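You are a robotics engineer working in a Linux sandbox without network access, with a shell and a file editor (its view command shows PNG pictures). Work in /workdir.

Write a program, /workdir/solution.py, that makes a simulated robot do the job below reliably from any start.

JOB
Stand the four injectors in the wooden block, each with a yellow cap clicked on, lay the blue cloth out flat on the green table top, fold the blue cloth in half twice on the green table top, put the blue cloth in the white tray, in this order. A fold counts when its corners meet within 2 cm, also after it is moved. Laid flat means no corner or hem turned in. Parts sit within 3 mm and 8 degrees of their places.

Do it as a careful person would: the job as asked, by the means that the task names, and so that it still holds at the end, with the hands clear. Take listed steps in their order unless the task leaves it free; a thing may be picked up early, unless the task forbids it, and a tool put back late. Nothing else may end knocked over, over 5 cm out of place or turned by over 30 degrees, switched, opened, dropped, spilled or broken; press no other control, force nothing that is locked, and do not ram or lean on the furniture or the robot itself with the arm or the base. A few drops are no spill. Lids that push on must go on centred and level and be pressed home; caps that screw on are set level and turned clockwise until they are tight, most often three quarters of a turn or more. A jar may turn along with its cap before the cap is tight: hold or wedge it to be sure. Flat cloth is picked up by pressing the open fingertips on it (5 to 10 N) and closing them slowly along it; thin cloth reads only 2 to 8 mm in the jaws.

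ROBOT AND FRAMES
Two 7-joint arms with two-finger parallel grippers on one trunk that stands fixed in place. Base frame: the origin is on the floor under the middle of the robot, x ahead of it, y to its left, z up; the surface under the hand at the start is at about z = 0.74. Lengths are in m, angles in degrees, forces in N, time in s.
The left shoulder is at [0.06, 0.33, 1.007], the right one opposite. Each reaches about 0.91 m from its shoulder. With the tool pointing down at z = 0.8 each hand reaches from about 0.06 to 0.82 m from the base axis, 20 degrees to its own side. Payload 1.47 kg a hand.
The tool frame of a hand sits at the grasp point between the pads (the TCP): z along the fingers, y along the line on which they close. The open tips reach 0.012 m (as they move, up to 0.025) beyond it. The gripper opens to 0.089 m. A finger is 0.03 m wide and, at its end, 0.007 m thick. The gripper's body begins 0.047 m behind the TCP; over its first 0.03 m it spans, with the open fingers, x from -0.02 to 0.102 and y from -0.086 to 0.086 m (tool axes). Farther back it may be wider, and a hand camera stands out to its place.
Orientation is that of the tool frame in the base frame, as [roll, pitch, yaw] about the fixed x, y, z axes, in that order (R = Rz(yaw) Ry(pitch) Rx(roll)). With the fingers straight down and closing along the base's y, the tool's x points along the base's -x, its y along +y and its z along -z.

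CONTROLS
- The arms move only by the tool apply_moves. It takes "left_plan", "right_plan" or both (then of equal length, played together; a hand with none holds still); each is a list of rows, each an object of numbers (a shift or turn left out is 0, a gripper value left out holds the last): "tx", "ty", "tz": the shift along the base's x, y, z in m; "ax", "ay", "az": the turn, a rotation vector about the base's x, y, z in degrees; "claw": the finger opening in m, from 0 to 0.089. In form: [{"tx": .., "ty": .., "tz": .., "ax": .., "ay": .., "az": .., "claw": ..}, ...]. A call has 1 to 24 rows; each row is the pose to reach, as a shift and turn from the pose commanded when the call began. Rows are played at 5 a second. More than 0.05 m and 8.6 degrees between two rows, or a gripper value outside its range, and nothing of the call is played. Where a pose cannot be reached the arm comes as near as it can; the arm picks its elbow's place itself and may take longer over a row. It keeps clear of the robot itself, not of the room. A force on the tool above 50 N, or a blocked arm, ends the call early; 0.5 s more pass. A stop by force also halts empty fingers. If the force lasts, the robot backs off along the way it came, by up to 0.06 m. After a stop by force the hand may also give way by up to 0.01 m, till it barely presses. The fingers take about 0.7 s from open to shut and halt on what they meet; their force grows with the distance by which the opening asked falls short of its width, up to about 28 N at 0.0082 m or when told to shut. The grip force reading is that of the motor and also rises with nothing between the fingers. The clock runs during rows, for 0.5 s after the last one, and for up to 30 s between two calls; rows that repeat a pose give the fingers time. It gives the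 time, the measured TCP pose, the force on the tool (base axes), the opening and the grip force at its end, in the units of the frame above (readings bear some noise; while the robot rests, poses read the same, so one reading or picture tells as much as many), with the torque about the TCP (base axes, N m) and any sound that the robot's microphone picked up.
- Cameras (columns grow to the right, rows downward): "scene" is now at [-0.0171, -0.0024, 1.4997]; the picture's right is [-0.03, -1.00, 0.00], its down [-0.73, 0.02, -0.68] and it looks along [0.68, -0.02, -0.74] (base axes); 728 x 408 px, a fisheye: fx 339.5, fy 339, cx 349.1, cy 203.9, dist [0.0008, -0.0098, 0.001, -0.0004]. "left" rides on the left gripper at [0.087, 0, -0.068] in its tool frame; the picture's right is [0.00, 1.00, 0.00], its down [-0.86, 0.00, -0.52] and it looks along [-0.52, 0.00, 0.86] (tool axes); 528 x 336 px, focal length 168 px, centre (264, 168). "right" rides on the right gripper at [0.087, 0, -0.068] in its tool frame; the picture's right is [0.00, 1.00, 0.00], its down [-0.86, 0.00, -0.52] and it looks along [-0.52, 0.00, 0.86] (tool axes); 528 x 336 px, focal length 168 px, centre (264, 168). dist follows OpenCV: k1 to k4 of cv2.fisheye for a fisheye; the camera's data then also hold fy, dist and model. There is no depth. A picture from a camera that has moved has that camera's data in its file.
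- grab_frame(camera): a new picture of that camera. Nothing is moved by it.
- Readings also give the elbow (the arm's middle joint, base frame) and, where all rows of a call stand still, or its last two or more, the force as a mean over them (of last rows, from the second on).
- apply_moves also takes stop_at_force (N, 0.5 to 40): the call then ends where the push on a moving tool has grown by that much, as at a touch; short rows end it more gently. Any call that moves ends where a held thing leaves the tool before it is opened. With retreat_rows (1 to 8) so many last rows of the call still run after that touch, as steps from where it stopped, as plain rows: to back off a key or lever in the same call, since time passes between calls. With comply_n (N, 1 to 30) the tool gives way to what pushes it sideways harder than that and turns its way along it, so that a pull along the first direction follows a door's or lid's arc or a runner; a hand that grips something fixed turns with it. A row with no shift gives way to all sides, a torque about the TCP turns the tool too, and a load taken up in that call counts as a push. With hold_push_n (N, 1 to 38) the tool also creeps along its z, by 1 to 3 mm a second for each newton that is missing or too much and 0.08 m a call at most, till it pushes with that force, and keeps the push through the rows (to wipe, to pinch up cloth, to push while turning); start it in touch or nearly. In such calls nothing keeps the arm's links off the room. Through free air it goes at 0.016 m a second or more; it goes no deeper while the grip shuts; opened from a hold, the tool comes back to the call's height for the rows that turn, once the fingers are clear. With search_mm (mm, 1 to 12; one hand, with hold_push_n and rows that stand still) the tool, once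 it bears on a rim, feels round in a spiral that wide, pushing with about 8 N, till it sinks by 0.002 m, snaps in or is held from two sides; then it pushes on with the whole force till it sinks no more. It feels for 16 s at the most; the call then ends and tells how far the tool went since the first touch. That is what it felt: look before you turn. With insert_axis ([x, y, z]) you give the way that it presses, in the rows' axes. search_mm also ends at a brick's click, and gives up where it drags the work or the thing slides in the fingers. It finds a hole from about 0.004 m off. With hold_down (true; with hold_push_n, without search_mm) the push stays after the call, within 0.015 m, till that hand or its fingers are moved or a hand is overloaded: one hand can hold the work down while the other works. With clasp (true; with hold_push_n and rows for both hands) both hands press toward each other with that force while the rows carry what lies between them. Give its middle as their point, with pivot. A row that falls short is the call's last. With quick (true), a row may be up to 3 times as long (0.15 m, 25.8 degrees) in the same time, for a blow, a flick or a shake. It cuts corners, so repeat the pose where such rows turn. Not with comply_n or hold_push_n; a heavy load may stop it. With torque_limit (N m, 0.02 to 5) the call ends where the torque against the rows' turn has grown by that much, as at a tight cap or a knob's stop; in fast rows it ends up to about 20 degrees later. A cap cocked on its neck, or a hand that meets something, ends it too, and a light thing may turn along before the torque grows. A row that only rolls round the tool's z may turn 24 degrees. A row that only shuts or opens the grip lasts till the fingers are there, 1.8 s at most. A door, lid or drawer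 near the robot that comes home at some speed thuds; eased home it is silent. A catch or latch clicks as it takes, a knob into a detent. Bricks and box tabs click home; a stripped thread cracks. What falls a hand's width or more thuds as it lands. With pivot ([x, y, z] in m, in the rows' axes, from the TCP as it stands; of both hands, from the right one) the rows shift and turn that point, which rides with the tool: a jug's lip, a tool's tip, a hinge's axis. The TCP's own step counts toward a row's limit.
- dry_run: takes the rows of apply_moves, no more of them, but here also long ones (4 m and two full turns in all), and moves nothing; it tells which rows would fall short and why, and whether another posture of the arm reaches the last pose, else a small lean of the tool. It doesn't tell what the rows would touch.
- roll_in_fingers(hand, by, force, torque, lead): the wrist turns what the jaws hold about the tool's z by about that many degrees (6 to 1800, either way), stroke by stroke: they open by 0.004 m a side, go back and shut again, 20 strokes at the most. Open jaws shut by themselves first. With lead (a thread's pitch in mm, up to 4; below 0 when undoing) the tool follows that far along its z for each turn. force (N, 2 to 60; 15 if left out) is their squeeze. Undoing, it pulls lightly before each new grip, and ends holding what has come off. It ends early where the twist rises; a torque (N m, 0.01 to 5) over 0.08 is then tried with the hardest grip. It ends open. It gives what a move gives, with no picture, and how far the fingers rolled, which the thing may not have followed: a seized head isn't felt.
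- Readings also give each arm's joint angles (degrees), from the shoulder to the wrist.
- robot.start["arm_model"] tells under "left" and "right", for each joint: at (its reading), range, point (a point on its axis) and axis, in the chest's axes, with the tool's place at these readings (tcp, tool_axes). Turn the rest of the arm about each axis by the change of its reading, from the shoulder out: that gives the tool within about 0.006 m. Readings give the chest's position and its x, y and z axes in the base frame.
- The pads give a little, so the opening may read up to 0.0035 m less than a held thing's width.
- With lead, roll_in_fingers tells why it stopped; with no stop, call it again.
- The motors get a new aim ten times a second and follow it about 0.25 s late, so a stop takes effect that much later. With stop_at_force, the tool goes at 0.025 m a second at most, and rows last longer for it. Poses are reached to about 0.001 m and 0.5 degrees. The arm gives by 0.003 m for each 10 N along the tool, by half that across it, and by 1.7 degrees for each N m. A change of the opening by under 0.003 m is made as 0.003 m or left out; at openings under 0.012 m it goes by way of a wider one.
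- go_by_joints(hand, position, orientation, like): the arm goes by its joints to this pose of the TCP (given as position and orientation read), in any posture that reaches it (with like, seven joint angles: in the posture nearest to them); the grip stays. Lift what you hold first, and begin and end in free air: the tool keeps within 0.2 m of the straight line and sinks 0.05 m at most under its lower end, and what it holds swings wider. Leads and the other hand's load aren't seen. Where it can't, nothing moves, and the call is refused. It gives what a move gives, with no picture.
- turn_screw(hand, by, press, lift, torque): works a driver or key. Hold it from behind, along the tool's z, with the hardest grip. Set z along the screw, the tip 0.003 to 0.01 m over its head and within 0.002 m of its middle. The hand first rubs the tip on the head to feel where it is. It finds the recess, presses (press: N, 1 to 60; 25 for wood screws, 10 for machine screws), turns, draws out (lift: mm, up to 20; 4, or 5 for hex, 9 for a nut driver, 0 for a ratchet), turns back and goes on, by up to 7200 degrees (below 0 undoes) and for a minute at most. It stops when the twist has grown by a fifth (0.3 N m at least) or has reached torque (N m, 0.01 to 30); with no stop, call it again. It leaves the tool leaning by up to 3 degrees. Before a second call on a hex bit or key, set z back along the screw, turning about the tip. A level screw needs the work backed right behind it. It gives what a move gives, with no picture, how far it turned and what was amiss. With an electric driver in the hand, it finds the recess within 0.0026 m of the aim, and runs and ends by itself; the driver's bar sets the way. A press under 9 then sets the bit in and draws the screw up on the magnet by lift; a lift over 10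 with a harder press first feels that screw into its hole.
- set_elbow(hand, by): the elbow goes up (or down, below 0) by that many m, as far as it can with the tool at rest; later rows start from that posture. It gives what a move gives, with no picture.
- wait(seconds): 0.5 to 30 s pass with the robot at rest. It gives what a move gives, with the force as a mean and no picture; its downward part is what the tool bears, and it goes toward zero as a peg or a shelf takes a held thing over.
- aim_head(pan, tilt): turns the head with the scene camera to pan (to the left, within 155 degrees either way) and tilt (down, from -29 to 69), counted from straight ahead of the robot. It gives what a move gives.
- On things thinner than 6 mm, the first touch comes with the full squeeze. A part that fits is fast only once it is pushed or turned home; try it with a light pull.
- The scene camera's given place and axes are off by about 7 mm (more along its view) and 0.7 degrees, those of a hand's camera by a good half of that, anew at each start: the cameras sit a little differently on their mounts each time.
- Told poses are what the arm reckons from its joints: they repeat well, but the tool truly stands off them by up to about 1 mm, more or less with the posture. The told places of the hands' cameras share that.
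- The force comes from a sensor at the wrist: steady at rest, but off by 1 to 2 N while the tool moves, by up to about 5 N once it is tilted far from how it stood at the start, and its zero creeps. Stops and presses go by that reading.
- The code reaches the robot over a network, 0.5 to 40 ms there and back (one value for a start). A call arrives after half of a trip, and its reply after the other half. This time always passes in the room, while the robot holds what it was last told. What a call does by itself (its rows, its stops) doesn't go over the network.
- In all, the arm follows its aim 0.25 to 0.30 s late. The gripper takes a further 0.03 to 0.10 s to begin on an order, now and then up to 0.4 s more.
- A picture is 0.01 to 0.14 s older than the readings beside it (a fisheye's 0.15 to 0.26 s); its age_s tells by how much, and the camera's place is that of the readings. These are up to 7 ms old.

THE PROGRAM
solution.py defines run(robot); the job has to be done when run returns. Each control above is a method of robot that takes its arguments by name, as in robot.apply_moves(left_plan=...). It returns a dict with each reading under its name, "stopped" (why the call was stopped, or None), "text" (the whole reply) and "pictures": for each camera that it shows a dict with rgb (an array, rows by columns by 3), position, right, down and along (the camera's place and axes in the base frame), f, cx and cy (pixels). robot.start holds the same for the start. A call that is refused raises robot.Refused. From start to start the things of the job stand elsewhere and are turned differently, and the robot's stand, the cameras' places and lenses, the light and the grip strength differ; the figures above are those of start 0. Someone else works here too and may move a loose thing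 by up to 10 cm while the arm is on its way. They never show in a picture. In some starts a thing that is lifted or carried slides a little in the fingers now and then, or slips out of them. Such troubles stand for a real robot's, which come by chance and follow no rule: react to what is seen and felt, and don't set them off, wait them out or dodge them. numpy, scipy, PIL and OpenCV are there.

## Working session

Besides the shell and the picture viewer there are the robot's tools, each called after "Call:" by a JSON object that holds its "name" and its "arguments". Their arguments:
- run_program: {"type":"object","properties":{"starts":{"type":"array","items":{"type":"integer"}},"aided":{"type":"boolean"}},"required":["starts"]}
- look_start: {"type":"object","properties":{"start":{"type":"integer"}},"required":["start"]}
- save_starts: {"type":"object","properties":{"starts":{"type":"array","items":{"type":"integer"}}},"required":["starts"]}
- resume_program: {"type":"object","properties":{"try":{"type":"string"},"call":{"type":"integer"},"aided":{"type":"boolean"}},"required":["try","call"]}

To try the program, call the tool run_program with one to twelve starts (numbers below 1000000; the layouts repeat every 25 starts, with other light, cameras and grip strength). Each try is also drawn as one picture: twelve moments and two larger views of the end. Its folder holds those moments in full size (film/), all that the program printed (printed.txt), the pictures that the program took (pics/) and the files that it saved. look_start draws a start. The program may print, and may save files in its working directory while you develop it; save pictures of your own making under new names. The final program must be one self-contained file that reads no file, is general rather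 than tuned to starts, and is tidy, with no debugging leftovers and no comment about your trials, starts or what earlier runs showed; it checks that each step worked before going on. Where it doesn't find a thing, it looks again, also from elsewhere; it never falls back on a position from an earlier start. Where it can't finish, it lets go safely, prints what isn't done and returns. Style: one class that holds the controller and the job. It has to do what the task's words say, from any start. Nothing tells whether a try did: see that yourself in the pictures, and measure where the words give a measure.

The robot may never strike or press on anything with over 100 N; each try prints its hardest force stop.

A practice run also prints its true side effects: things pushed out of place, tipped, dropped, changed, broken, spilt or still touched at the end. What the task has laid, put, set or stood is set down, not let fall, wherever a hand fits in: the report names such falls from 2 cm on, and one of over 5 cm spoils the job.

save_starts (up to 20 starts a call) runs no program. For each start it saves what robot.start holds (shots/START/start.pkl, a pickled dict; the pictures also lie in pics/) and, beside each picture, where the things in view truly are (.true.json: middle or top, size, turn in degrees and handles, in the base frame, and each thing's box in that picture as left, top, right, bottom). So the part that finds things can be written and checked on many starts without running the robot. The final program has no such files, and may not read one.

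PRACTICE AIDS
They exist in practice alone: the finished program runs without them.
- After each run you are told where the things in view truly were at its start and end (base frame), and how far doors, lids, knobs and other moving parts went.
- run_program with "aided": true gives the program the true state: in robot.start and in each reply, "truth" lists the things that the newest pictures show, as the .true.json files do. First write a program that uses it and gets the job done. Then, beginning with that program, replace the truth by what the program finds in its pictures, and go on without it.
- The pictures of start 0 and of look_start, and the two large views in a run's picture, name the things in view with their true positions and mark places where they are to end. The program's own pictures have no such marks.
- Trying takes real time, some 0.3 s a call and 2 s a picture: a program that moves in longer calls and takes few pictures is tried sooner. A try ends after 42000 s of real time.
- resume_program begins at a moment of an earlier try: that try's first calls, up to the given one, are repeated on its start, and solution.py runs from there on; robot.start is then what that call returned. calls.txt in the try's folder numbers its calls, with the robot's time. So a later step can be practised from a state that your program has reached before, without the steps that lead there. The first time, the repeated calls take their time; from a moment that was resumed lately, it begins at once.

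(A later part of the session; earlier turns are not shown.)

```bash
cd /workdir && cat dev/10_motion.py dev/11_looking.py
```

```text
class Job:
    """The controller of the two arms, and the job that they do."""

    def __init__(self, robot):
        self.robot = robot
        self.state = robot.start
        self.models = {hand: Record(**{key: np.array(value, float) for key, value in robot.start["arm_model"][hand].items()})
                       for hand in HANDS}
        self.chest = np.array(robot.start["chest position"], float)
        self.mounts = {hand: np.zeros(6) for hand in HANDS}
        self.gains = {hand: np.ones(3, np.float32) for hand in HANDS}
        self.scene = Record(table=0.74, boxes={}, things=[], heaps=[], edges=None, area=None)
        self.heard = ""
        self.least_room = ROOMY
        self.failed = []
        self.doubted = []
        self.slid = {}
        self.clicked = set()

    # ------------------------------------------------------------------ readings

    def call(self, name, **arguments):
        reply = getattr(self.robot, name)(**arguments)
        if "left_position" in reply:
            self.state = reply
        self.heard += "".join(line for line in reply["text"].splitlines() if line.startswith("heard"))
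        return reply

    def position(self, hand):
        return np.array(self.state[hand + "_position"], float)

    def axes(self, hand):
        return Rotation.from_euler("xyz", self.state[hand + "_orientation"], degrees=True).as_matrix()

    def joints(self, hand):
        return np.array(self.state[hand + "_joint angles"], float)

    def width(self, hand):
        return self.state[hand + "_gripper_width"]

    def force(self, hand):
        return np.array(self.state[hand + "_force"], float)

    # ------------------------------------------------------------------ postures

    def azimuth(self, hand, place):
        """The direction from the hand's shoulder to a place."""
        return bearing(np.asarray(place) - self.chest - self.models[hand].point[0])

    def posture(self, hand, place, axes, near=None):
        """The joint angles of the plain elbow-up posture for a pose, or None; near is a posture to go on from."""
        if near is None:
            swing = self.azimuth(hand, place - 0.2 * axes[:, 2])
            twist = wrap(bearing(axes[:, 0] + np.cross(axes[:, 1], -UP)) - swing)
            joints = np.array([-SIDE[hand] * swing, 0.0, 0.0, 110.0, 0.0, 70.0, SIDE[hand] * twist])
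        else:
            joints = np.array(near, float)
        moving = [0, 1, 3, 4, 5, 6]
        for _ in range(30):
            reached, turned, jacobian = arm_chain(self.models[hand], joints)
            miss = np.r_[place - self.chest - reached, cv2.Rodrigues(axes @ turned.T)[0][:, 0]]
            if np.abs(miss).max() < 0.001:
                if near is None:
                    joints[6] = wrap(joints[6])
                return joints
            part = jacobian[:, moving]
            change = np.degrees(np.linalg.solve(part.T @ part + 1e-4 * np.eye(6), part.T @ miss))
            joints[moving] += change * min(1.0, 20.0 / np.abs(change).max())
        return None

    def path_strain(self, hand, poses):
        """The worst strain of the arm along a path of poses."""
        joints, worst = None, 0.0
        for place, axes in self.between(poses, 0.06, 20.0):
            joints = self.posture(hand, place, axes, joints)
            worst = max(worst, strain(joints))
            if worst > 2:
                break
        return worst

    def leaning(self, hand, place, yaw):
        """A pose with the fingers down, leaning outward only as much as the reach demands."""
        place = np.asarray(place, float)
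        across = heading(self.azimuth(hand, place) - 90)
        for lean in range(0, 64, 4):
            axes = spin(across * np.radians(lean)) @ attitude(yaw)
            joints = self.posture(hand, place, axes)
            if joints is not None and joints[3] > 58:
                break
        return place, axes

    # ------------------------------------------------------------------ moving

    @staticmethod
    def steps(start, end, step, turn):
        angle = Rotation.from_matrix(end[1] @ start[1].T).magnitude()
        return max(int(np.ceil(max(np.linalg.norm(end[0] - start[0]) / step, np.degrees(angle) / turn) - 1e-6)), 1)

    @staticmethod
    def leg(start, end, count):
        vector = Rotation.from_matrix(end[1] @ start[1].T).as_rotvec()
        return [(start[0] + (end[0] - start[0]) * part, spin(vector * part) @ start[1])
                for part in np.arange(1, count + 1) / count]

    def between(self, poses, step, turn):
        """The poses along a path, no farther apart than a step and a turn."""
        return poses[:1] + [pose for start, end in zip(poses, poses[1:])
                            for pose in self.leg(start, end, self.steps(start, end, step, turn))]

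    def pose(self, hand):
        return self.position(hand), self.axes(hand)

    def follow(self, paths, step=0.04, claws=None, **options):
        """Lead the hands together through their waypoints, each a pose or a place; tell whether they got there."""
        ends = {hand: self.pose(hand) for hand in paths}
        tracks = {hand: [] for hand in paths}
        for points in zip(*paths.values()):
            starts = ends
            ends = {hand: (np.asarray(point[0], float), point[1]) if isinstance(point, tuple)
                    else (np.asarray(point, float), starts[hand][1]) for hand, point in zip(paths, points)}
            count = max(self.steps(starts[hand], ends[hand], step, 7.5) for hand in paths)
            for hand in paths:
                tracks[hand] += self.leg(starts[hand], ends[hand], count)
        for first in range(0, len(next(iter(tracks.values()))), 22):
            plans = {}
            for hand, track in tracks.items():
                place, axes = self.pose(hand)
                rows = [dict(zip(("tx", "ty", "tz", "ax", "ay", "az"), map(float, np.r_[
                    goal - place, Rotation.from_matrix(turned @ axes.T).as_rotvec(degrees=True)])))
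                    for goal, turned in track[first:first + 22]]
                if claws and hand in claws:
                    rows = [dict(row, claw=float(claws[hand])) for row in rows]
                plans[hand + "_plan"] = rows + rows[-1:] * 2
            if self.call("apply_moves", **plans, **options)["stopped"]:
                return False
        return all(np.linalg.norm(self.position(hand) - ends[hand][0]) < 0.005 for hand in paths)

    def move(self, hand, place, axes=None, claw=None, **options):
        goal = (place, self.axes(hand) if axes is None else axes)
        return self.follow({hand: [goal]}, claws=None if claw is None else {hand: claw}, **options)

    def shift(self, hand, by, **options):
        return self.move(hand, self.position(hand) + by, **options)

    def grip(self, hands, opening):
        hands = [hands] if isinstance(hands, str) else hands
        self.call("apply_moves", **{hand + "_plan": [{"claw": float(opening)}] for hand in hands})

    def swing(self, hand, place, axes):
        """Go by the joints, through free air, to a pose in the plain posture."""
        joints = self.posture(hand, np.asarray(place, float), axes)
        if joints is None:
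            raise Trouble(f"the {hand} hand cannot reach where it has to go")
        self.call("go_by_joints", hand=hand, position=[float(v) for v in place], like=[float(v) for v in joints],
                  orientation=[float(v) for v in Rotation.from_matrix(axes).as_euler("xyz", degrees=True)])

    def raise_elbow(self, hand):
        """The elbow sags outward as the arm works, which costs reach; put it back on top."""
        if abs(np.prod(np.sin(np.radians(self.joints(hand)[1:3])))) > 0.35:
            self.call("set_elbow", hand=hand, by=0.3)

    def route(self, room, body, poses, low):
        """A path raised to pass over all that lies below it: on one level, or low, with the lie of the land."""
        steps = self.between(poses, 0.012, 7.0)
        places, heights = np.array([place for place, _ in steps]), np.zeros(len(steps))
        ends = places[[0, -1], 2]
        points = placed(body, [(at(place, 0), axes) for place, axes in steps])
        for level in np.arange(ends.min() + 0.25, ends.min() - 0.001, -0.01):
            unknown = heights == 0
            if unknown.any():
                heights[unknown] = np.where(clearance(room, points[unknown] + UP * level) < 0.012, level + 0.01, 0)
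        heights = ndimage.maximum_filter1d(np.maximum(heights, ends.min()), 3)
        heights[[0, -1]] = np.maximum(heights[[0, -1]], ends)
        if not low:
            return [(at(place, heights.max()), axes) for place, axes in poses]
        order = np.arange(len(steps))
        heights = (heights - 0.012 * np.abs(order[:, None] - order)).max(axis=1)
        return [(at(place, height), axes) for (place, axes), height in zip(steps, heights)]

    def travel(self, hand, goal, opening=None, held=None):
        """Take a hand to a pose by a way that is clear and easy on the arm; what it holds goes low and slowly."""
        start, room = self.pose(hand), obstacles(self.scene, *([held.thing] if held else []))
        widths = np.linspace(self.width(hand), self.width(hand) if opening is None else opening, 3)
        body = np.vstack([gripper_points(width) for width in set(widths.round(3))] + ([held.skin] if held else []))
        middle, options = (start[0] + goal[0]) / 2, []
        for twist in (None, 0, 60, -60, 110, -110):
            midway = [] if twist is None else [(middle, attitude(self.azimuth(hand, middle) + twist))]
            way = self.route(room, body, [start, *midway, goal], held)
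            options.append((self.path_strain(hand, [start, *way, goal]), way))
            if options[-1][0] < 1.05:
                break
        worst, way = min(options, key=lambda option: option[0])
        tight = clearance(room, placed(body, [start, goal])) < 0.012
        if tight[0]:
            self.move(hand, *way[0], step=0.015, stop_at_force=15)
        self.raise_elbow(hand)
        if worst > 1.6:
            high = at(start[0], max(start[0][2], goal[0][2], self.scene.table + 0.27))
            self.move(hand, high)
            self.swing(hand, at(goal[0], high[2]), goal[1])
            way = way[-1:]
        way = way if held else [pose for pose in way for _ in range(2)]
        arrived = self.follow({hand: way + ([] if tight[1] else [goal])}, step=0.018 if held else 0.04,
                              claws=None if opening is None else {hand: opening})
        self.raise_elbow(hand)
        return self.move(hand, *goal, step=0.015, stop_at_force=8) if arrived and tight[1] else arrived
    # ------------------------------------------------------------------ looking

    def view(self, hand):
        """A new picture of a hand's camera, with its pose and its colours set right."""
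        self.call("wait", seconds=0.5)
        view = make_view(self.call("grab_frame", camera=hand)["pictures"][hand], self.mounts[hand], self.gains[hand])
        if self.width(hand) < OPEN - 0.004:
            points, hidden = gripper_points(round(self.width(hand), 3)), np.zeros(view.free.shape, np.uint8)
            for side, low, high in product((1, -1), (-0.016,), (0.03,)):
                finger = points[(side * points[:, 1] >= 0) & (points[:, 2] > low) & (points[:, 2] < high)]
                cv2.fillConvexPoly(hidden, cv2.convexHull(project(view, placed(finger, [self.pose(hand)])[0]).astype(np.int32)), 1)
            hidden[250:] = 1
            view.free = view.free & (cv2.dilate(hidden, np.ones((9, 9), np.uint8)) == 0)
        return read_colours(view)

    def watch(self, hand, eye, targets, liked=None):
        """A view of some places from an eye point, or from as little above it as the hand's room allows."""
        room, now = obstacles(self.scene), self.axes(hand) if liked is None else liked
        best, body = (np.inf, None), np.vstack([gripper_points(width) for width in (0.0, 0.045, OPEN)])
        for rise in np.arange(0, 0.2, 0.025):
            place, options = np.asarray(eye, float) + UP * rise, []
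            for yaw, pitch in product(range(-170, 180, 20), (0, -15, -30, -45)):
                axes = attitude(yaw, pitch)
                camera = Record(place=place, axes=axes @ CAMERA_AXES, f=185.0, centre=np.array([264.0, 168.0]))
                missed = 1 - sample(gripper_mask(), project(camera, targets)).mean()
                turn = Rotation.from_matrix(axes @ now.T).magnitude()
                options.append((5 * missed + (0.15 if liked is None else 0.8) * turn + 12 * rise + 0.3 * attitude_costs(axes, self.azimuth(hand, place)), axes))
            for cost, axes in sorted(options, key=lambda option: option[0]):
                pose = (place - axes @ CAMERA_AT, axes)
                if cost < best[0] and clearance(room, placed(body, [pose]))[0] > 0.015:
                    effort = strain(self.posture(hand, *pose))
                    if effort < 1.1:
                        best = min(best, (cost + effort ** 2, pose), key=lambda option: option[0])
        if best[1] is not None:
            self.travel(hand, best[1], OPEN)
        return self.view(hand)

    def calibrate(self, hand, middle):
        """Find how the hand's camera sits on its mount, from views of the bare table."""
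        azimuth, pictures = self.azimuth(hand, middle), []
        for twist, pitch, eye in ((-80, -20, (0.07, 0.0, 0.22)), (-45, -28, (-0.05, -0.04, 0.21)), (-25, 0, (0.04, -0.06, 0.18)),
                                  (25, -28, (-0.04, 0.05, 0.25)), (40, 0, (0.08, 0.02, 0.19)), (80, -20, (-0.02, -0.05, 0.22))):
            axes = attitude(azimuth + twist, pitch)
            self.travel(hand, (middle + eye - axes @ CAMERA_AT, axes), OPEN)
            view = self.view(hand)
            pictures.append(dict(view.picture, rgb=view.rgb))
        self.mounts[hand], residual = mount_error(pictures, middle)
        if DEBUG: print('cal', hand, self.mounts[hand], residual)

    def park(self, hand):
        place = self.chest + [0.38, SIDE[hand] * 0.45, 0.08]
        self.travel(hand, (place, attitude(0)), OPEN)

    def set_up(self):
        """Get to know the cameras and the things that stay where they are."""
        scene, views = self.scene, []
        for hand in HANDS:
            self.swing(hand, self.chest + [0.42, 0.05 + SIDE[hand] * 0.29, 0.1], attitude(0, -30))
            self.grip(hand, OPEN)
        for hand in HANDS:
            view = self.view(hand)
            shown = view.rgb[is_green(view.rgb) & view.free]
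            if len(shown) < 2000:
                raise Trouble("the green table top is not in view")
            self.gains[hand] = TABLE_COLOUR / np.median(shown, axis=0)
            views.append(read_colours(make_view(view.picture, self.mounts[hand], self.gains[hand])))
        middle = at(self.chest + [0.55, 0, 0], scene.table)
        scene.edges = table_edges(views, middle)
        block = find_box(views, "block", middle + [0, 0.1, 0.062], (0.3, 0.5))
        bare = at(block.top + [0.03, -0.33, 0], scene.table)
        self.park("left")
        self.calibrate("right", bare)
        self.park("right")
        self.calibrate("left", bare)
        square = lattice((-0.12, 0, 0.2, 0.42), (-0.25, 0, 0.35), [-0.05])
        views = [self.watch("left", block.top + [0.1, side, 0.36], block.top + square) for side in (-0.15, 0.1)]
        scene.boxes = {"block": find_box(views, "block", block.top, 0.15),
                       "rack": find_box(views, "rack", at(block.top, scene.table + 0.06), 0.18, range(-40, 41, 4)),
                       "tray": find_box(views, "tray", at(block.top + [0.25, 0, 0], scene.table + 0.022), (0.15, 0.3), range(-44, 46, 4)),
                       "basket": find_box(views, "basket", at(block.top + [0, 0.25, 0], scene.table + 0.045), 0.15, range(-24, 25, 4))}
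        self.place_board()
        grid = level_grid(bare + [0, -0.25, 0.02], 0.28, 0.005)
        cloth = grid[ndimage.binary_opening(evidence(views, "blue", grid)[0] > 0.4, iterations=2)]
        if len(cloth):
            scene.heaps = [make_box((cloth.min(axis=0) + cloth.max(axis=0)) / 2 + UP * 0.03, 0.0, np.ptp(cloth, axis=0) + [0.02, 0.02, 0.05])]

    def place_board(self):
        scene, rack = self.scene, self.scene.boxes["rack"]
        board = make_box(rack.top - RACK_ON_BOARD * rack.turn[:, 0] - UP * SIZES["rack"][2], rack.yaw, SIZES["board"])
        scene.boxes["board"] = board
        scene.area = (board.top[:2] + [0.03, -0.17], np.array([0.22, 0.35]))

    def follow_box(self, views, name, reach):
        """Bring a box up to date, on the level where it shows best."""
        old, table = self.scene.boxes[name], self.scene.table
        levels = (table + 0.062, table + 0.05) if name == "block" else (old.top[2],)
        finds = [find_box(views, name, at(old.top, level), reach, old.yaw + np.arange(-32, 33, 4)) for level in levels]
        found = max(finds, key=lambda box: box.match + box.clearness + 0.1 * (box.top[2] == old.top[2]))
        if found.match > 0.25:
            self.scene.boxes[name] = found

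    def survey(self):
        """Find the block, the injectors and the caps anew, looking from more places while some are missing."""
        scene, views = self.scene, []
        eyes = [(0.02, -0.41), (0.02, -0.3), (0.02, -0.17), (0.045, -0.04), (0.045, 0.07), (-0.09, 0.05),
                (-0.08, -0.08), (0.14, 0.0), (-0.03, 0.14), (-0.08, -0.25), (0.12, -0.25)]
        if self.position("left")[1] > scene.boxes["board"].top[1] - 0.1:
            eyes[:6] = eyes[5::-1]
        for eye in eyes:
            board = scene.boxes["board"]
            targets = board.top + lattice(np.linspace(-0.14, 0.16, 5), eye[1] + np.linspace(-0.13, 0.08, 4), [0]) @ board.turn.T
            views.append(self.watch("left", board.top + board.turn @ at(eye, 0.24), targets, attitude(-90, -15)))
            if len(views) in (6, 8, 11):
                self.read_scene(views)
                if len(scene.things) == 8:
                    break

    def read_scene(self, views):
        scene = self.scene
        self.follow_box(views, "rack", 0.11)
        self.follow_box(views, "block", 0.13)
        self.place_board()
        for view in views:
            prepare(view, scene)
        known, scene.views, scene.things = [thing.seat for thing in scene.things], views, []
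        for name in ("block", "rack"):
            for index, hole in enumerate(holes_of(scene.boxes[name])):
                filled = clutter(views, hole) > (0.22 if (name, index) in known else 0.27)
                capped = name == "block" and evidence(views, "cap", hole + lattice((-0.004, 0.004), (-0.004, 0.004), [0.048]))[0].mean() > 0.55
                for kind, height, there in (("injector", 0.002, filled), ("cap", 0.043, filled and capped)):
                    if there:
                        scene.things.append(make_thing(kind, hole + UP * height, UP, (name, index)))
                        claim(views, scene.things[-1])
        for kind in PROFILES:
            scene.things += find_loose(views, scene, kind, max(4 - len(self.things(kind)), 0))

    def things(self, kind, seat=None):
        """The things of a kind: all, those in the block or the rack, or the loose ones."""
        return [thing for thing in self.scene.things if thing.kind == kind and seat in (None, thing.seat[0])]

    def look_closer(self, thing, eyes):
        """Fit a thing anew to views from close by; tell whether it is still there."""
        scene = self.scene
        views = [self.watch("left", thing.place + eye, thing.place + lattice((-0.035, 0.035), (-0.035, 0.035), [0])) for eye in eyes]
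        return self.refit(thing, views + sorted(scene.views, key=lambda view: apart(view.place, thing.place))[:2])

    def refit(self, thing, views):
        scene = self.scene
        for view in views:
            prepare(view, scene)
        for other in scene.things:
            if other is not thing:
                claim(views, other)
        if thing.kind == "cap":
            found = fit_cap(views, scene, [(thing.place, level) for level in supports(scene, thing.place)])
        else:
            found = fit_injector(views, scene, thing)
        if DEBUG and (not found.sound or np.linalg.norm(found.place - thing.place) > 0.003 or found.axis @ thing.axis < 0.99): print('  refit', thing.kind, found.place - thing.place, found.axis, 'mis %.2f sure %.2f' % (found.misfit, found.sure), found.sound)
        if found.sound and np.linalg.norm(found.place - thing.place) < 0.03:
            vars(thing).update(vars(found), examined=True)
            return True
        self.doubted.append(thing.place)
        return sum(np.linalg.norm(place - thing.place) < 0.008 for place in self.doubted) > 1
```

```bash
cd /workdir && cat dev/12_handling.py dev/13_injectors.py
```

```text
    # ------------------------------------------------------------------ handling

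    def plan(self, thing, goals, scene=None):
        """The best way for the left hand to take a thing and bring it to one of the goals, or None."""
        room, local, ways = obstacles(scene or self.scene, thing), hold_attitudes(), holds(thing.kind)
        ends = [thing] + goals
        axes = np.array([frame_of(end.axis) @ local for end in ends])
        costs = np.array([attitude_costs(turned, self.azimuth("left", end.place)) + end.cost for end, turned in zip(ends, axes)])
        for place, turned in self.failed:
            if np.linalg.norm(place - thing.place) < 0.01:
                costs[0] += 1.5 * np.exp(-((axes[0] - turned) ** 2).sum(axis=(-1, -2)) / 0.3)
        pairs = costs[0][None, :, None] + costs[1:, None]

        @lru_cache(maxsize=None)
        def judge(index, turn, lean):
            turned = axes[index, turn, lean]
            cost = hold_costs(room, ends[index], turned, ways, self.least_room)
            if not np.isfinite(cost).any():
                return cost
            effort = strain(self.posture("left", *hold_pose(ends[index], turned, ways[0])))
            return cost + (effort ** 2 if effort < 1.15 else np.inf)

        best, extras = None, np.array([hold.cost for hold in ways])
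        for flat in np.argsort(pairs, axis=None)[:np.isfinite(pairs).sum()]:
            goal, turn, turn_there, lean = map(int, np.unravel_index(flat, pairs.shape))
            if (best and pairs.flat[flat] > best.cost - 0.25) or judge.cache_info().misses > 3000:
                break
            if np.isfinite(judge(0, turn, lean)).any():
                total = pairs.flat[flat] + extras + judge(0, turn, lean) + judge(goal + 1, turn_there, lean)
                if total.min() < (best.cost if best else np.inf):
                    hold = ways[np.argmin(total)]
                    best = Record(cost=total.min(), thing=thing, hold=hold, goal=goals[goal], axes=axes[0, turn, lean],
                                  axes_there=axes[goal + 1, turn_there, lean])
        return best

    def failures(self, thing):
        """How often a hold on a thing has failed where it is now."""
        return sum(np.linalg.norm(place - thing.place) < 0.01 for place, _ in self.failed)

    def creep(self, goal, force, step=0.005):
        """Move the left hand to a place until it meets something; tell how far short it stopped."""
        self.move("left", goal, step=step, stop_at_force=force)
        return float(np.linalg.norm(self.position("left") - goal))

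    def back_off(self, opening):
        """Open the left hand's fingers and draw them out along themselves."""
        self.grip("left", opening)
        self.shift("left", -0.04 * self.axes("left")[:, 2], step=0.015)

    def holding(self, plan):
        return abs(self.width("left") - plan.hold.width) < (0.006 if plan.thing.kind == "cap" else 0.0035)

    def take(self, plan):
        """Take the planned hold and lift the thing free; tell whether it is in the hand."""
        thing, hold = plan.thing, plan.hold
        place, axes = hold_pose(thing, plan.axes, hold)
        self.failed.append((thing.place, axes))
        if not self.travel("left", (place - 0.04 * axes[:, 2], axes), hold.opening):
            return False
        if thing.seat[0] == "loose":
            view = self.view("left")
            prepare(view, self.scene)
            for other in self.scene.things:
                if other is not thing:
                    claim([view], other)
            found = fit_outline([view], thing, on_its_level, 3)
            if DEBUG and (found.misfit > 0.35 or apart(found.place, thing.place) > 0.005): print('  hover', found.place - thing.place, 'mis %.2f' % found.misfit, found.sound)
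            off = found.place - thing.place
            gone = found.seen and found.misfit > 0.5 or np.linalg.norm(off - 0.65 * (off @ thing.axis) * thing.axis) > 0.007
            if gone and self.failures(thing) < 2:
                return False
        if self.creep(place, 6) > 0.003:
            if DEBUG: print('  blocked', self.position("left") - place)
            self.back_off(hold.opening)
            return False
        self.grip("left", 0.0)
        skin = skin_of(thing)
        plan.skin = (skin - place) @ axes
        if self.holding(plan):
            room, body = obstacles(self.scene, thing), placed(gripper_points(hold.width), [(place, axes)])[0]
            rack = self.scene.boxes["rack"]
            away = rack.turn[:, 0] * np.sign((thing.place - rack.top) @ rack.turn[:, 0])

            def snugness(way):
                offsets = [way * 0.01, way * 0.02] + [way * 0.02 + UP * rise for rise in (0.01, 0.02, 0.03, 0.04)]
                return -min(clearance(room, np.array([np.vstack([body, skin]) + offset for offset in offsets])).min(), 0.002)

            upright = thing.kind == "injector" and thing.axis[2] > 0.95
            slides = (away, thing.axis * np.sign(thing.axis @ away + 1e-9)) if thing.kind == "injector" else (away,)
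            ways = [UP] if upright else [UP, -axes[:, 2], *(unit(way + part * UP) for way in slides for part in (0.3, 0.08))]
            out = place + 0.02 * min(ways, key=snugness)
            if self.follow({"left": [out, out + UP * (0.035 if upright else 0.005)]}, step=0.005, stop_at_force=15) and self.holding(plan):
                self.failed.pop()
                return True
            if self.holding(plan):
                self.creep(place, 6)
        if DEBUG: print('  no hold', self.width("left"), self.state["stopped"])
        self.back_off(hold.opening)
        return False

    def bring(self, plan, above):
        """Carry the held thing to a little above its goal."""
        place, axes = hold_pose(plan.goal, plan.axes_there, plan.hold)
        self.travel("left", (place + UP * above, axes), held=plan)
        return self.holding(plan) and np.linalg.norm(self.position("left") - place - UP * above) < 0.005

    def set_down(self, plan):
        """Put the held thing on the table at its goal."""
        if self.bring(plan, 0.02) or self.holding(plan):
            self.creep(hold_pose(plan.goal, plan.axes_there, plan.hold)[0], 4, 0.004)
        self.back_off(min(plan.hold.opening + 0.004, OPEN))

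    def free_spot(self, thing):
        """A roomy place on the bare table within easy reach of the left hand."""
        scene, board = self.scene, self.scene.boxes["board"]
        spots = at(board.top, scene.table + 0.01) + lattice(np.arange(-0.09, 0.2, 0.015), np.arange(-0.405, -0.15, 0.015), [0])
        size = 0.045 if thing.kind == "injector" else 0.01
        room = np.min([box_distance(box, spots) for box in (*scene.boxes.values(), *scene.heaps)], axis=0) - 0.03
        for other in scene.things:
            if other is not thing:
                room = np.minimum(room, thing_distance(other, spots))
        brink = np.maximum(0.16 - inside_by(scene.edges, spots), 0)
        stained = evidence(scene.views, "injector", spots[:, None] + lattice((-0.025, 0, 0.025), (-0.025, 0, 0.025), [-0.01]))[0].mean(axis=1)
        reach = np.linalg.norm((spots - self.chest - self.models["left"].point[0])[:, :2], axis=1)
        score = np.minimum(room - size, 0.04) - 0.25 * brink - 0.03 * stained - 0.6 * np.maximum(np.abs(reach - 0.52) - 0.12, 0)
        return spots[np.argmax(score - 0.02 * np.linalg.norm(spots - thing.place, axis=1))]

    def resting_goals(self, thing, rise):
        """Ways for a thing to be set on a free spot with its axis rising by this angle; best it lies across the arm."""
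        spot, goals = self.free_spot(thing), []
        drops = (0.0003,) if thing.kind == "injector" else (0.0003, 0.003)
        for turn, drop in product(range(0, 360, 30) if abs(rise) < 90 else [0], drops):
            axis = heading(self.azimuth("left", spot) + turn) * np.cos(np.radians(rise)) + UP * np.sin(np.radians(rise))
            goals.append(make_thing(thing.kind, at(spot, self.scene.table + depth_below(thing.kind, axis[2]) + drop), axis))
            goals[-1].cost = 100 * drop + (0.6 * abs(abs(wrap(turn)) - 90) / 90 if abs(rise) < 45 else 0)
        return goals

    def slide(self, name, by):
        """Take the block, or the wall of the laundry basket, between the fingers and slide it."""
        box, options = self.scene.boxes[name], []
        room = obstacles(self.scene, box)
        if name == "block":
            spots, yaws, opening, shut = box.top + np.outer((0, 0.023, -0.023, 0.046, -0.046, 0.07, -0.07), box.turn[:, 1]), (-90, 90), 0.066, 0.0
        else:
            wall = box.top - box.turn[:, 1] * (box.half[1] - 0.003)
            spots, yaws, opening, shut = wall + np.outer((0, 0.02, -0.02, 0.04, -0.04, 0.06, -0.06), box.turn[:, 0]), (0,), 0.018, 0.013
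        for spot, yaw, roll in product(spots, yaws, (0, 10, -10)):
            axes = attitude(box.yaw + yaw, 0, roll)
            pose = (spot - UP * 0.011 - axes[:, 2] * tip_reach(opening), axes)
            free = clearance(room, placed(gripper_points(opening), [(pose[0] + UP * rise, axes) for rise in (0, 0.02, 0.04)])).min()
            effort = max(strain(self.posture("left", pose[0] + part * by, axes)) for part in (0, 1))
            options.append((effort ** 2 + 10 * apart(spot, spots[0]) + abs(roll) / 20 - 300 * min(free, 0.004), free, pose))
        _, free, (place, axes) = min(options, key=lambda option: option[0])
        if DEBUG: print('  slide', name, by, free, place)
        if free < 0 or not self.travel("left", (place + UP * 0.05, axes), opening):
            return False
        reached = self.creep(place, 8) < 0.004
        if reached:
            self.grip("left", shut)
            start = self.position("left")
            self.creep(start + by, 22)
            done = (self.position("left") - start) * [1, 1, 0]
            self.scene.boxes[name] = make_box(box.top + done, box.yaw, 2 * box.half)
            self.slid[name] = self.slid.get(name, 0) + done
        self.grip("left", opening)
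        self.shift("left", UP * 0.05, step=0.015)
        return reached

    # ------------------------------------------------------------------ injectors and caps

    def in_the_open(self, thing):
        return min(box_distance(box, thing.place) for box in self.scene.boxes.values()) > 0.055

    def examine(self, thing):
        """Look at a loose thing from above and from a side; a cap on its side is looked at from both ends."""
        if thing.examined:
            return True
        if thing.kind == "injector":
            along = unit(thing.axis * [1, 1, 0]) if thing.axis[2] < 0.8 else unit((self.scene.boxes["block"].top - thing.place) * [-1, -1, 0])
            return self.look_closer(thing, [UP * 0.14 + along * 0.07, UP * 0.14 - along * 0.07])
        views = [self.watch("left", thing.place + UP * 0.11, thing.place + lattice((-0.02, 0.02), (-0.02, 0.02), [0]))]
        if not self.refit(thing, views):
            return False
        for end in (1, -1):
            if abs(thing.axis[2]) < 0.5 and thing.sure < 0.25:
                ends = unit(thing.axis * np.sign(thing.axis @ (thing.place - self.chest))) * end
                views.append(self.watch("left", thing.place + UP * 0.11 + ends * 0.09, thing.place + lattice((-0.02, 0.02), (-0.02, 0.02), [0])))
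                self.refit(thing, views)
        return True

    def lay_out(self, thing, scene=None):
        """A plan to set a loose thing on the bare table as it lies."""
        rise = 0 if thing.kind == "injector" or abs(thing.axis[2]) < 0.5 else 90 * np.sign(thing.axis[2])
        return self.plan(thing, self.resting_goals(thing, rise), scene)

    def turn_up(self, cap):
        """A plan to set a cap down so far turned that it tips from its top onto its side, or from there onto its rim."""
        if cap.kind == "cap" and cap.axis[2] < 0.5 and (cap.sure > 0.15 or self.in_the_open(cap)):
            return self.plan(cap, self.resting_goals(cap, 70 if cap.axis[2] > -0.5 else -20))
        return None

    def can_wait(self, thing):
        """Whether a thing can still be taken where it lies when the block is full and all is back in its place."""
        scene = self.scene
        boxes = {name: make_box(box.top - self.slid.get(name, 0), box.yaw, 2 * box.half) for name, box in scene.boxes.items()}
        things = [other for other in scene.things if other.seat[0] == "loose"]
        things += [make_thing("injector", hole + UP * 0.005, UP) for hole in holes_of(boxes["block"])]
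        self.least_room = ROOMY
        return self.in_the_open(thing) or self.lay_out(thing, Record(**{**vars(scene), "boxes": boxes, "things": things})) is not None

    def next_hole(self):
        """The injector to be, in the first free hole: filled in a row, the holes leave the hand one free side."""
        taken = [thing.seat[1] for thing in self.things("injector", "block")]
        return [make_thing("injector", hole + UP * 0.002, UP, ("block", index))
                for index, hole in enumerate(holes_of(self.scene.boxes["block"])) if index not in taken][:1]

    def move_out(self, thing):
        """Lay a thing out if it can be taken; tell whether anything was tried."""
        if self.examine(thing):
            plan = self.turn_up(thing) or self.lay_out(thing)
            if plan is None:
                return False
            if self.take(plan):
                self.set_down(plan)
        return True

    def give_up_hold(self, plan):
        """Lay what the hand holds on the bare table again."""
        if not self.holding(plan):
            self.back_off(OPEN)
            return
        self.shift("left", UP * 0.05, step=0.015)
        local, room = frame_of(plan.goal.axis).T @ plan.axes_there, obstacles(self.scene, plan.thing)
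        options = []
        for goal, turn in product(self.resting_goals(plan.thing, 90 if plan.thing.kind == "cap" else 0), range(0, 360, 15)):
            axes = frame_of(goal.axis) @ spin(UP * np.radians(turn)) @ local
            options.append((attitude_costs(axes, self.azimuth("left", goal.place)) + goal.cost, goal, axes))
        for cost, goal, axes in sorted(options, key=lambda option: option[0]):
            pose = hold_pose(goal, axes, plan.hold)
            if clearance(room, placed(gripper_points(plan.hold.opening), [pose]))[0] > -0.001 and strain(self.posture("left", *pose)) < 1.15:
                plan.goal, plan.axes_there = goal, axes
                break
        self.set_down(plan)

    def insert(self, thing):
        """Stand an injector in a free hole of the block; tell whether anything was tried."""
        if thing.seat[0] == "loose" and not self.examine(thing):
            return True
        plan = self.plan(thing, self.next_hole())
        if plan is None or abs(plan.hold.along) > 0.027:
            return False
        if not self.take(plan):
            return True
        if self.bring(plan, 0.057) and self.sink(hold_pose(plan.goal, plan.axes_there, plan.hold)[0]):
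            self.back_off(plan.hold.opening)
        else:
            self.give_up_hold(plan)
        return True

    def sink(self, seat):
        """Lower the held injector into its hole; circling the nozzle in the hole brings the loose block into line."""
        for force in (3, 5, 8, 12):
            self.creep(seat - UP * 0.012, force, 0.004)
            left = self.position("left")[2] - seat[2]
            if DEBUG: print('  sink', left, self.force("left"), self.width("left"))
            if left < 0.012:
                if left > 0.003:
                    self.creep(seat - UP * 0.004, 10, 0.003)
                return left > -0.009
            if left > 0.038 or self.width("left") < 0.015:
                return False
            centre = seat + UP * (max(left, 0.024) + 0.004)
            self.follow({"left": [centre] + [centre + heading(turn * 24) * (0.0072 - 0.0012 * turn / 42) for turn in range(42)] + [centre]})
        return False

    def put_on(self, cap):
        """Put a standing cap on an injector that has none; tell whether anything was tried."""
        capped = [thing.seat for thing in self.things("cap", "block")]
        goals = [make_thing("cap", injector.place + UP * 0.042, UP, injector.seat)
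                 for injector in self.things("injector", "block") if injector.seat not in capped]
        if not goals:
            return False
        if not self.examine(cap):
            return True
        plan = self.plan(cap, goals[:1]) if cap.axis[2] > 0.5 else None
        if plan is None:
            return self.move_out(cap)
        if not self.take(plan):
            return True
        seat, self.heard = hold_pose(plan.goal, plan.axes_there, plan.hold)[0], ""
        if self.bring(plan, 0.02):
            self.move("left", seat + UP * 0.015)
            self.creep(seat - UP * 0.006, 3, 0.002)
            if DEBUG: print('  cap touch', self.position("left") - seat)
            if self.position("left")[2] > seat[2] + 0.004:
                self.call("apply_moves", left_plan=[{}] * 3, hold_push_n=10, search_mm=4)
                if DEBUG: print('  cap search', self.position("left") - seat, self.force("left"))
            if -0.0045 < self.position("left")[2] - seat[2] < 0.004 and self.holding(plan):
                top = plan.goal.place + (self.position("left") - seat) * [1, 1, 0] + UP * 0.007
                self.back_off(plan.hold.opening)
                self.press(top, plan.goal.seat)
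                return True
        self.give_up_hold(plan)
        return True

    def press(self, top, seat):
        """Press a cap home with the shut fingertips, and listen for its click."""
        axes = attitude(self.scene.boxes["block"].yaw - 90)
        self.travel("left", (top + UP * (TIP + 0.012), axes), 0.0)
        self.creep(top + UP * (TIP - 0.006), 3, 0.002)
        rest = self.position("left")
        for force in (20, 38, 38):
            if "snap" not in self.heard and rest[2] > top[2] + TIP - 0.005:
                self.call("apply_moves", left_plan=[{}] * 9, hold_push_n=force)
        if DEBUG: print('  press', rest - top - UP * TIP, self.heard)
        if "snap" in self.heard:
            self.clicked.add(seat)
        self.shift("left", UP * 0.06, step=0.02)

    def make_room(self, thing):
        """Move a cap, the block or the laundry basket away from a thing that cannot be taken."""
        boxes, caps = self.scene.boxes, [cap for cap in self.things("cap", "loose") if cap is not thing]
        board, block, basket = boxes["board"], boxes["block"], boxes["basket"]
        if any(self.move_out(cap) for cap in caps if thing_distance(thing, cap.place) < 0.045):
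            return True
        away = -np.sign((thing.place - block.top) @ block.turn[:, 0]) * block.turn[:, 0]
        spare = 0.067 - (block.top - board.top) @ away
        if "basket" not in self.slid and box_distance(basket, thing.place) < (0.03 if spare > 0.015 else 0.07):
            if self.slide("basket", basket.turn[:, 1] * 0.04):
                return True
        if spare < 0.015 or box_distance(block, thing.place) > 0.09:
            return False
        sweep = make_box(block.top + away * spare / 2, block.yaw, 2 * block.half + [spare, 0, 0.012])
        if any(self.move_out(cap) for cap in caps if box_distance(sweep, cap.place) < 0.012):
            return True
        room = obstacles(self.scene, block, board, *self.things("injector", "block"), *self.things("cap", "block"))
        front = block.place + away * block.half[0] + lattice([0], np.linspace(-1, 1, 25) * block.half[1], (-0.018, -0.01, 0.02)) @ block.turn.T
        way = 0.0
        while way < spare - 0.004 and clearance(room, front + away * (way + 0.005)) > 0.003:
            way += 0.005
        if way > 0.012 and self.slide("block", away * way):
            return True
        return "basket" not in self.slid and box_distance(basket, thing.place) < 0.07 and self.slide("basket", basket.turn[:, 1] * 0.04)

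    def slide_back(self):
        """Put the block and the laundry basket back where they stood; tell whether one was moved."""
        moved = [name for name, by in list(self.slid.items()) if self.slide(name, -by)]
        for name in moved:
            del self.slid[name]
        return bool(moved)

    def next_step(self):
        """Do the next thing that brings the injectors and caps nearer their places; tell whether there was one."""
        caps, injectors = (sorted(self.things(kind, "loose"), key=self.failures) for kind in ("cap", "injector"))
        standing = [thing for thing in injectors if thing.axis[2] > 0.9]
        lying = [thing for thing in injectors if thing.axis[2] <= 0.9]
        urgent = [thing for thing in lying + caps if not self.can_wait(thing)]
        if len(urgent) == 1 and urgent[0].kind == "injector" and self.insert(urgent[0]):
            return True
        for self.least_room in (ROOMY, TIGHT):
            if any(map(self.move_out, urgent)) or any(map(self.insert, standing + self.things("injector", "rack"))):
                return True
            if any(map(self.make_room, urgent + standing)) or any(map(self.move_out, standing)):
                return True
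        if not urgent + standing and len(self.scene.things) == 8 and self.slide_back():
            return True
        for self.least_room in (ROOMY, TIGHT):
            if any(map(self.insert, lying)) or any(map(self.move_out, lying)) or any(map(self.make_room, lying)):
                return True
        for cap in self.things("cap", "block"):
            if cap.seat not in self.clicked:
                self.heard = ""
                self.press(cap.place + UP * 0.007, cap.seat)
                return True
        for self.least_room in (ROOMY, TIGHT):
            if len(self.things("injector", "block")) == 4 and (any(map(self.put_on, caps)) or any(map(self.make_room, caps))):
                return True
        return False

    def injectors_done(self):
        return (len(self.things("injector", "block")) == 4 and not self.slid
                and sum(cap.seat in self.clicked for cap in self.things("cap", "block")) == 4)

    def stand_injectors(self):
        idle = 0
        for _ in range(50):
            self.survey()
            if self.injectors_done():
                return
            idle = 0 if self.next_step() else idle + 1
            if idle == 3:
                break
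        raise Trouble("not all four injectors stand in the block with their caps clicked on")
```

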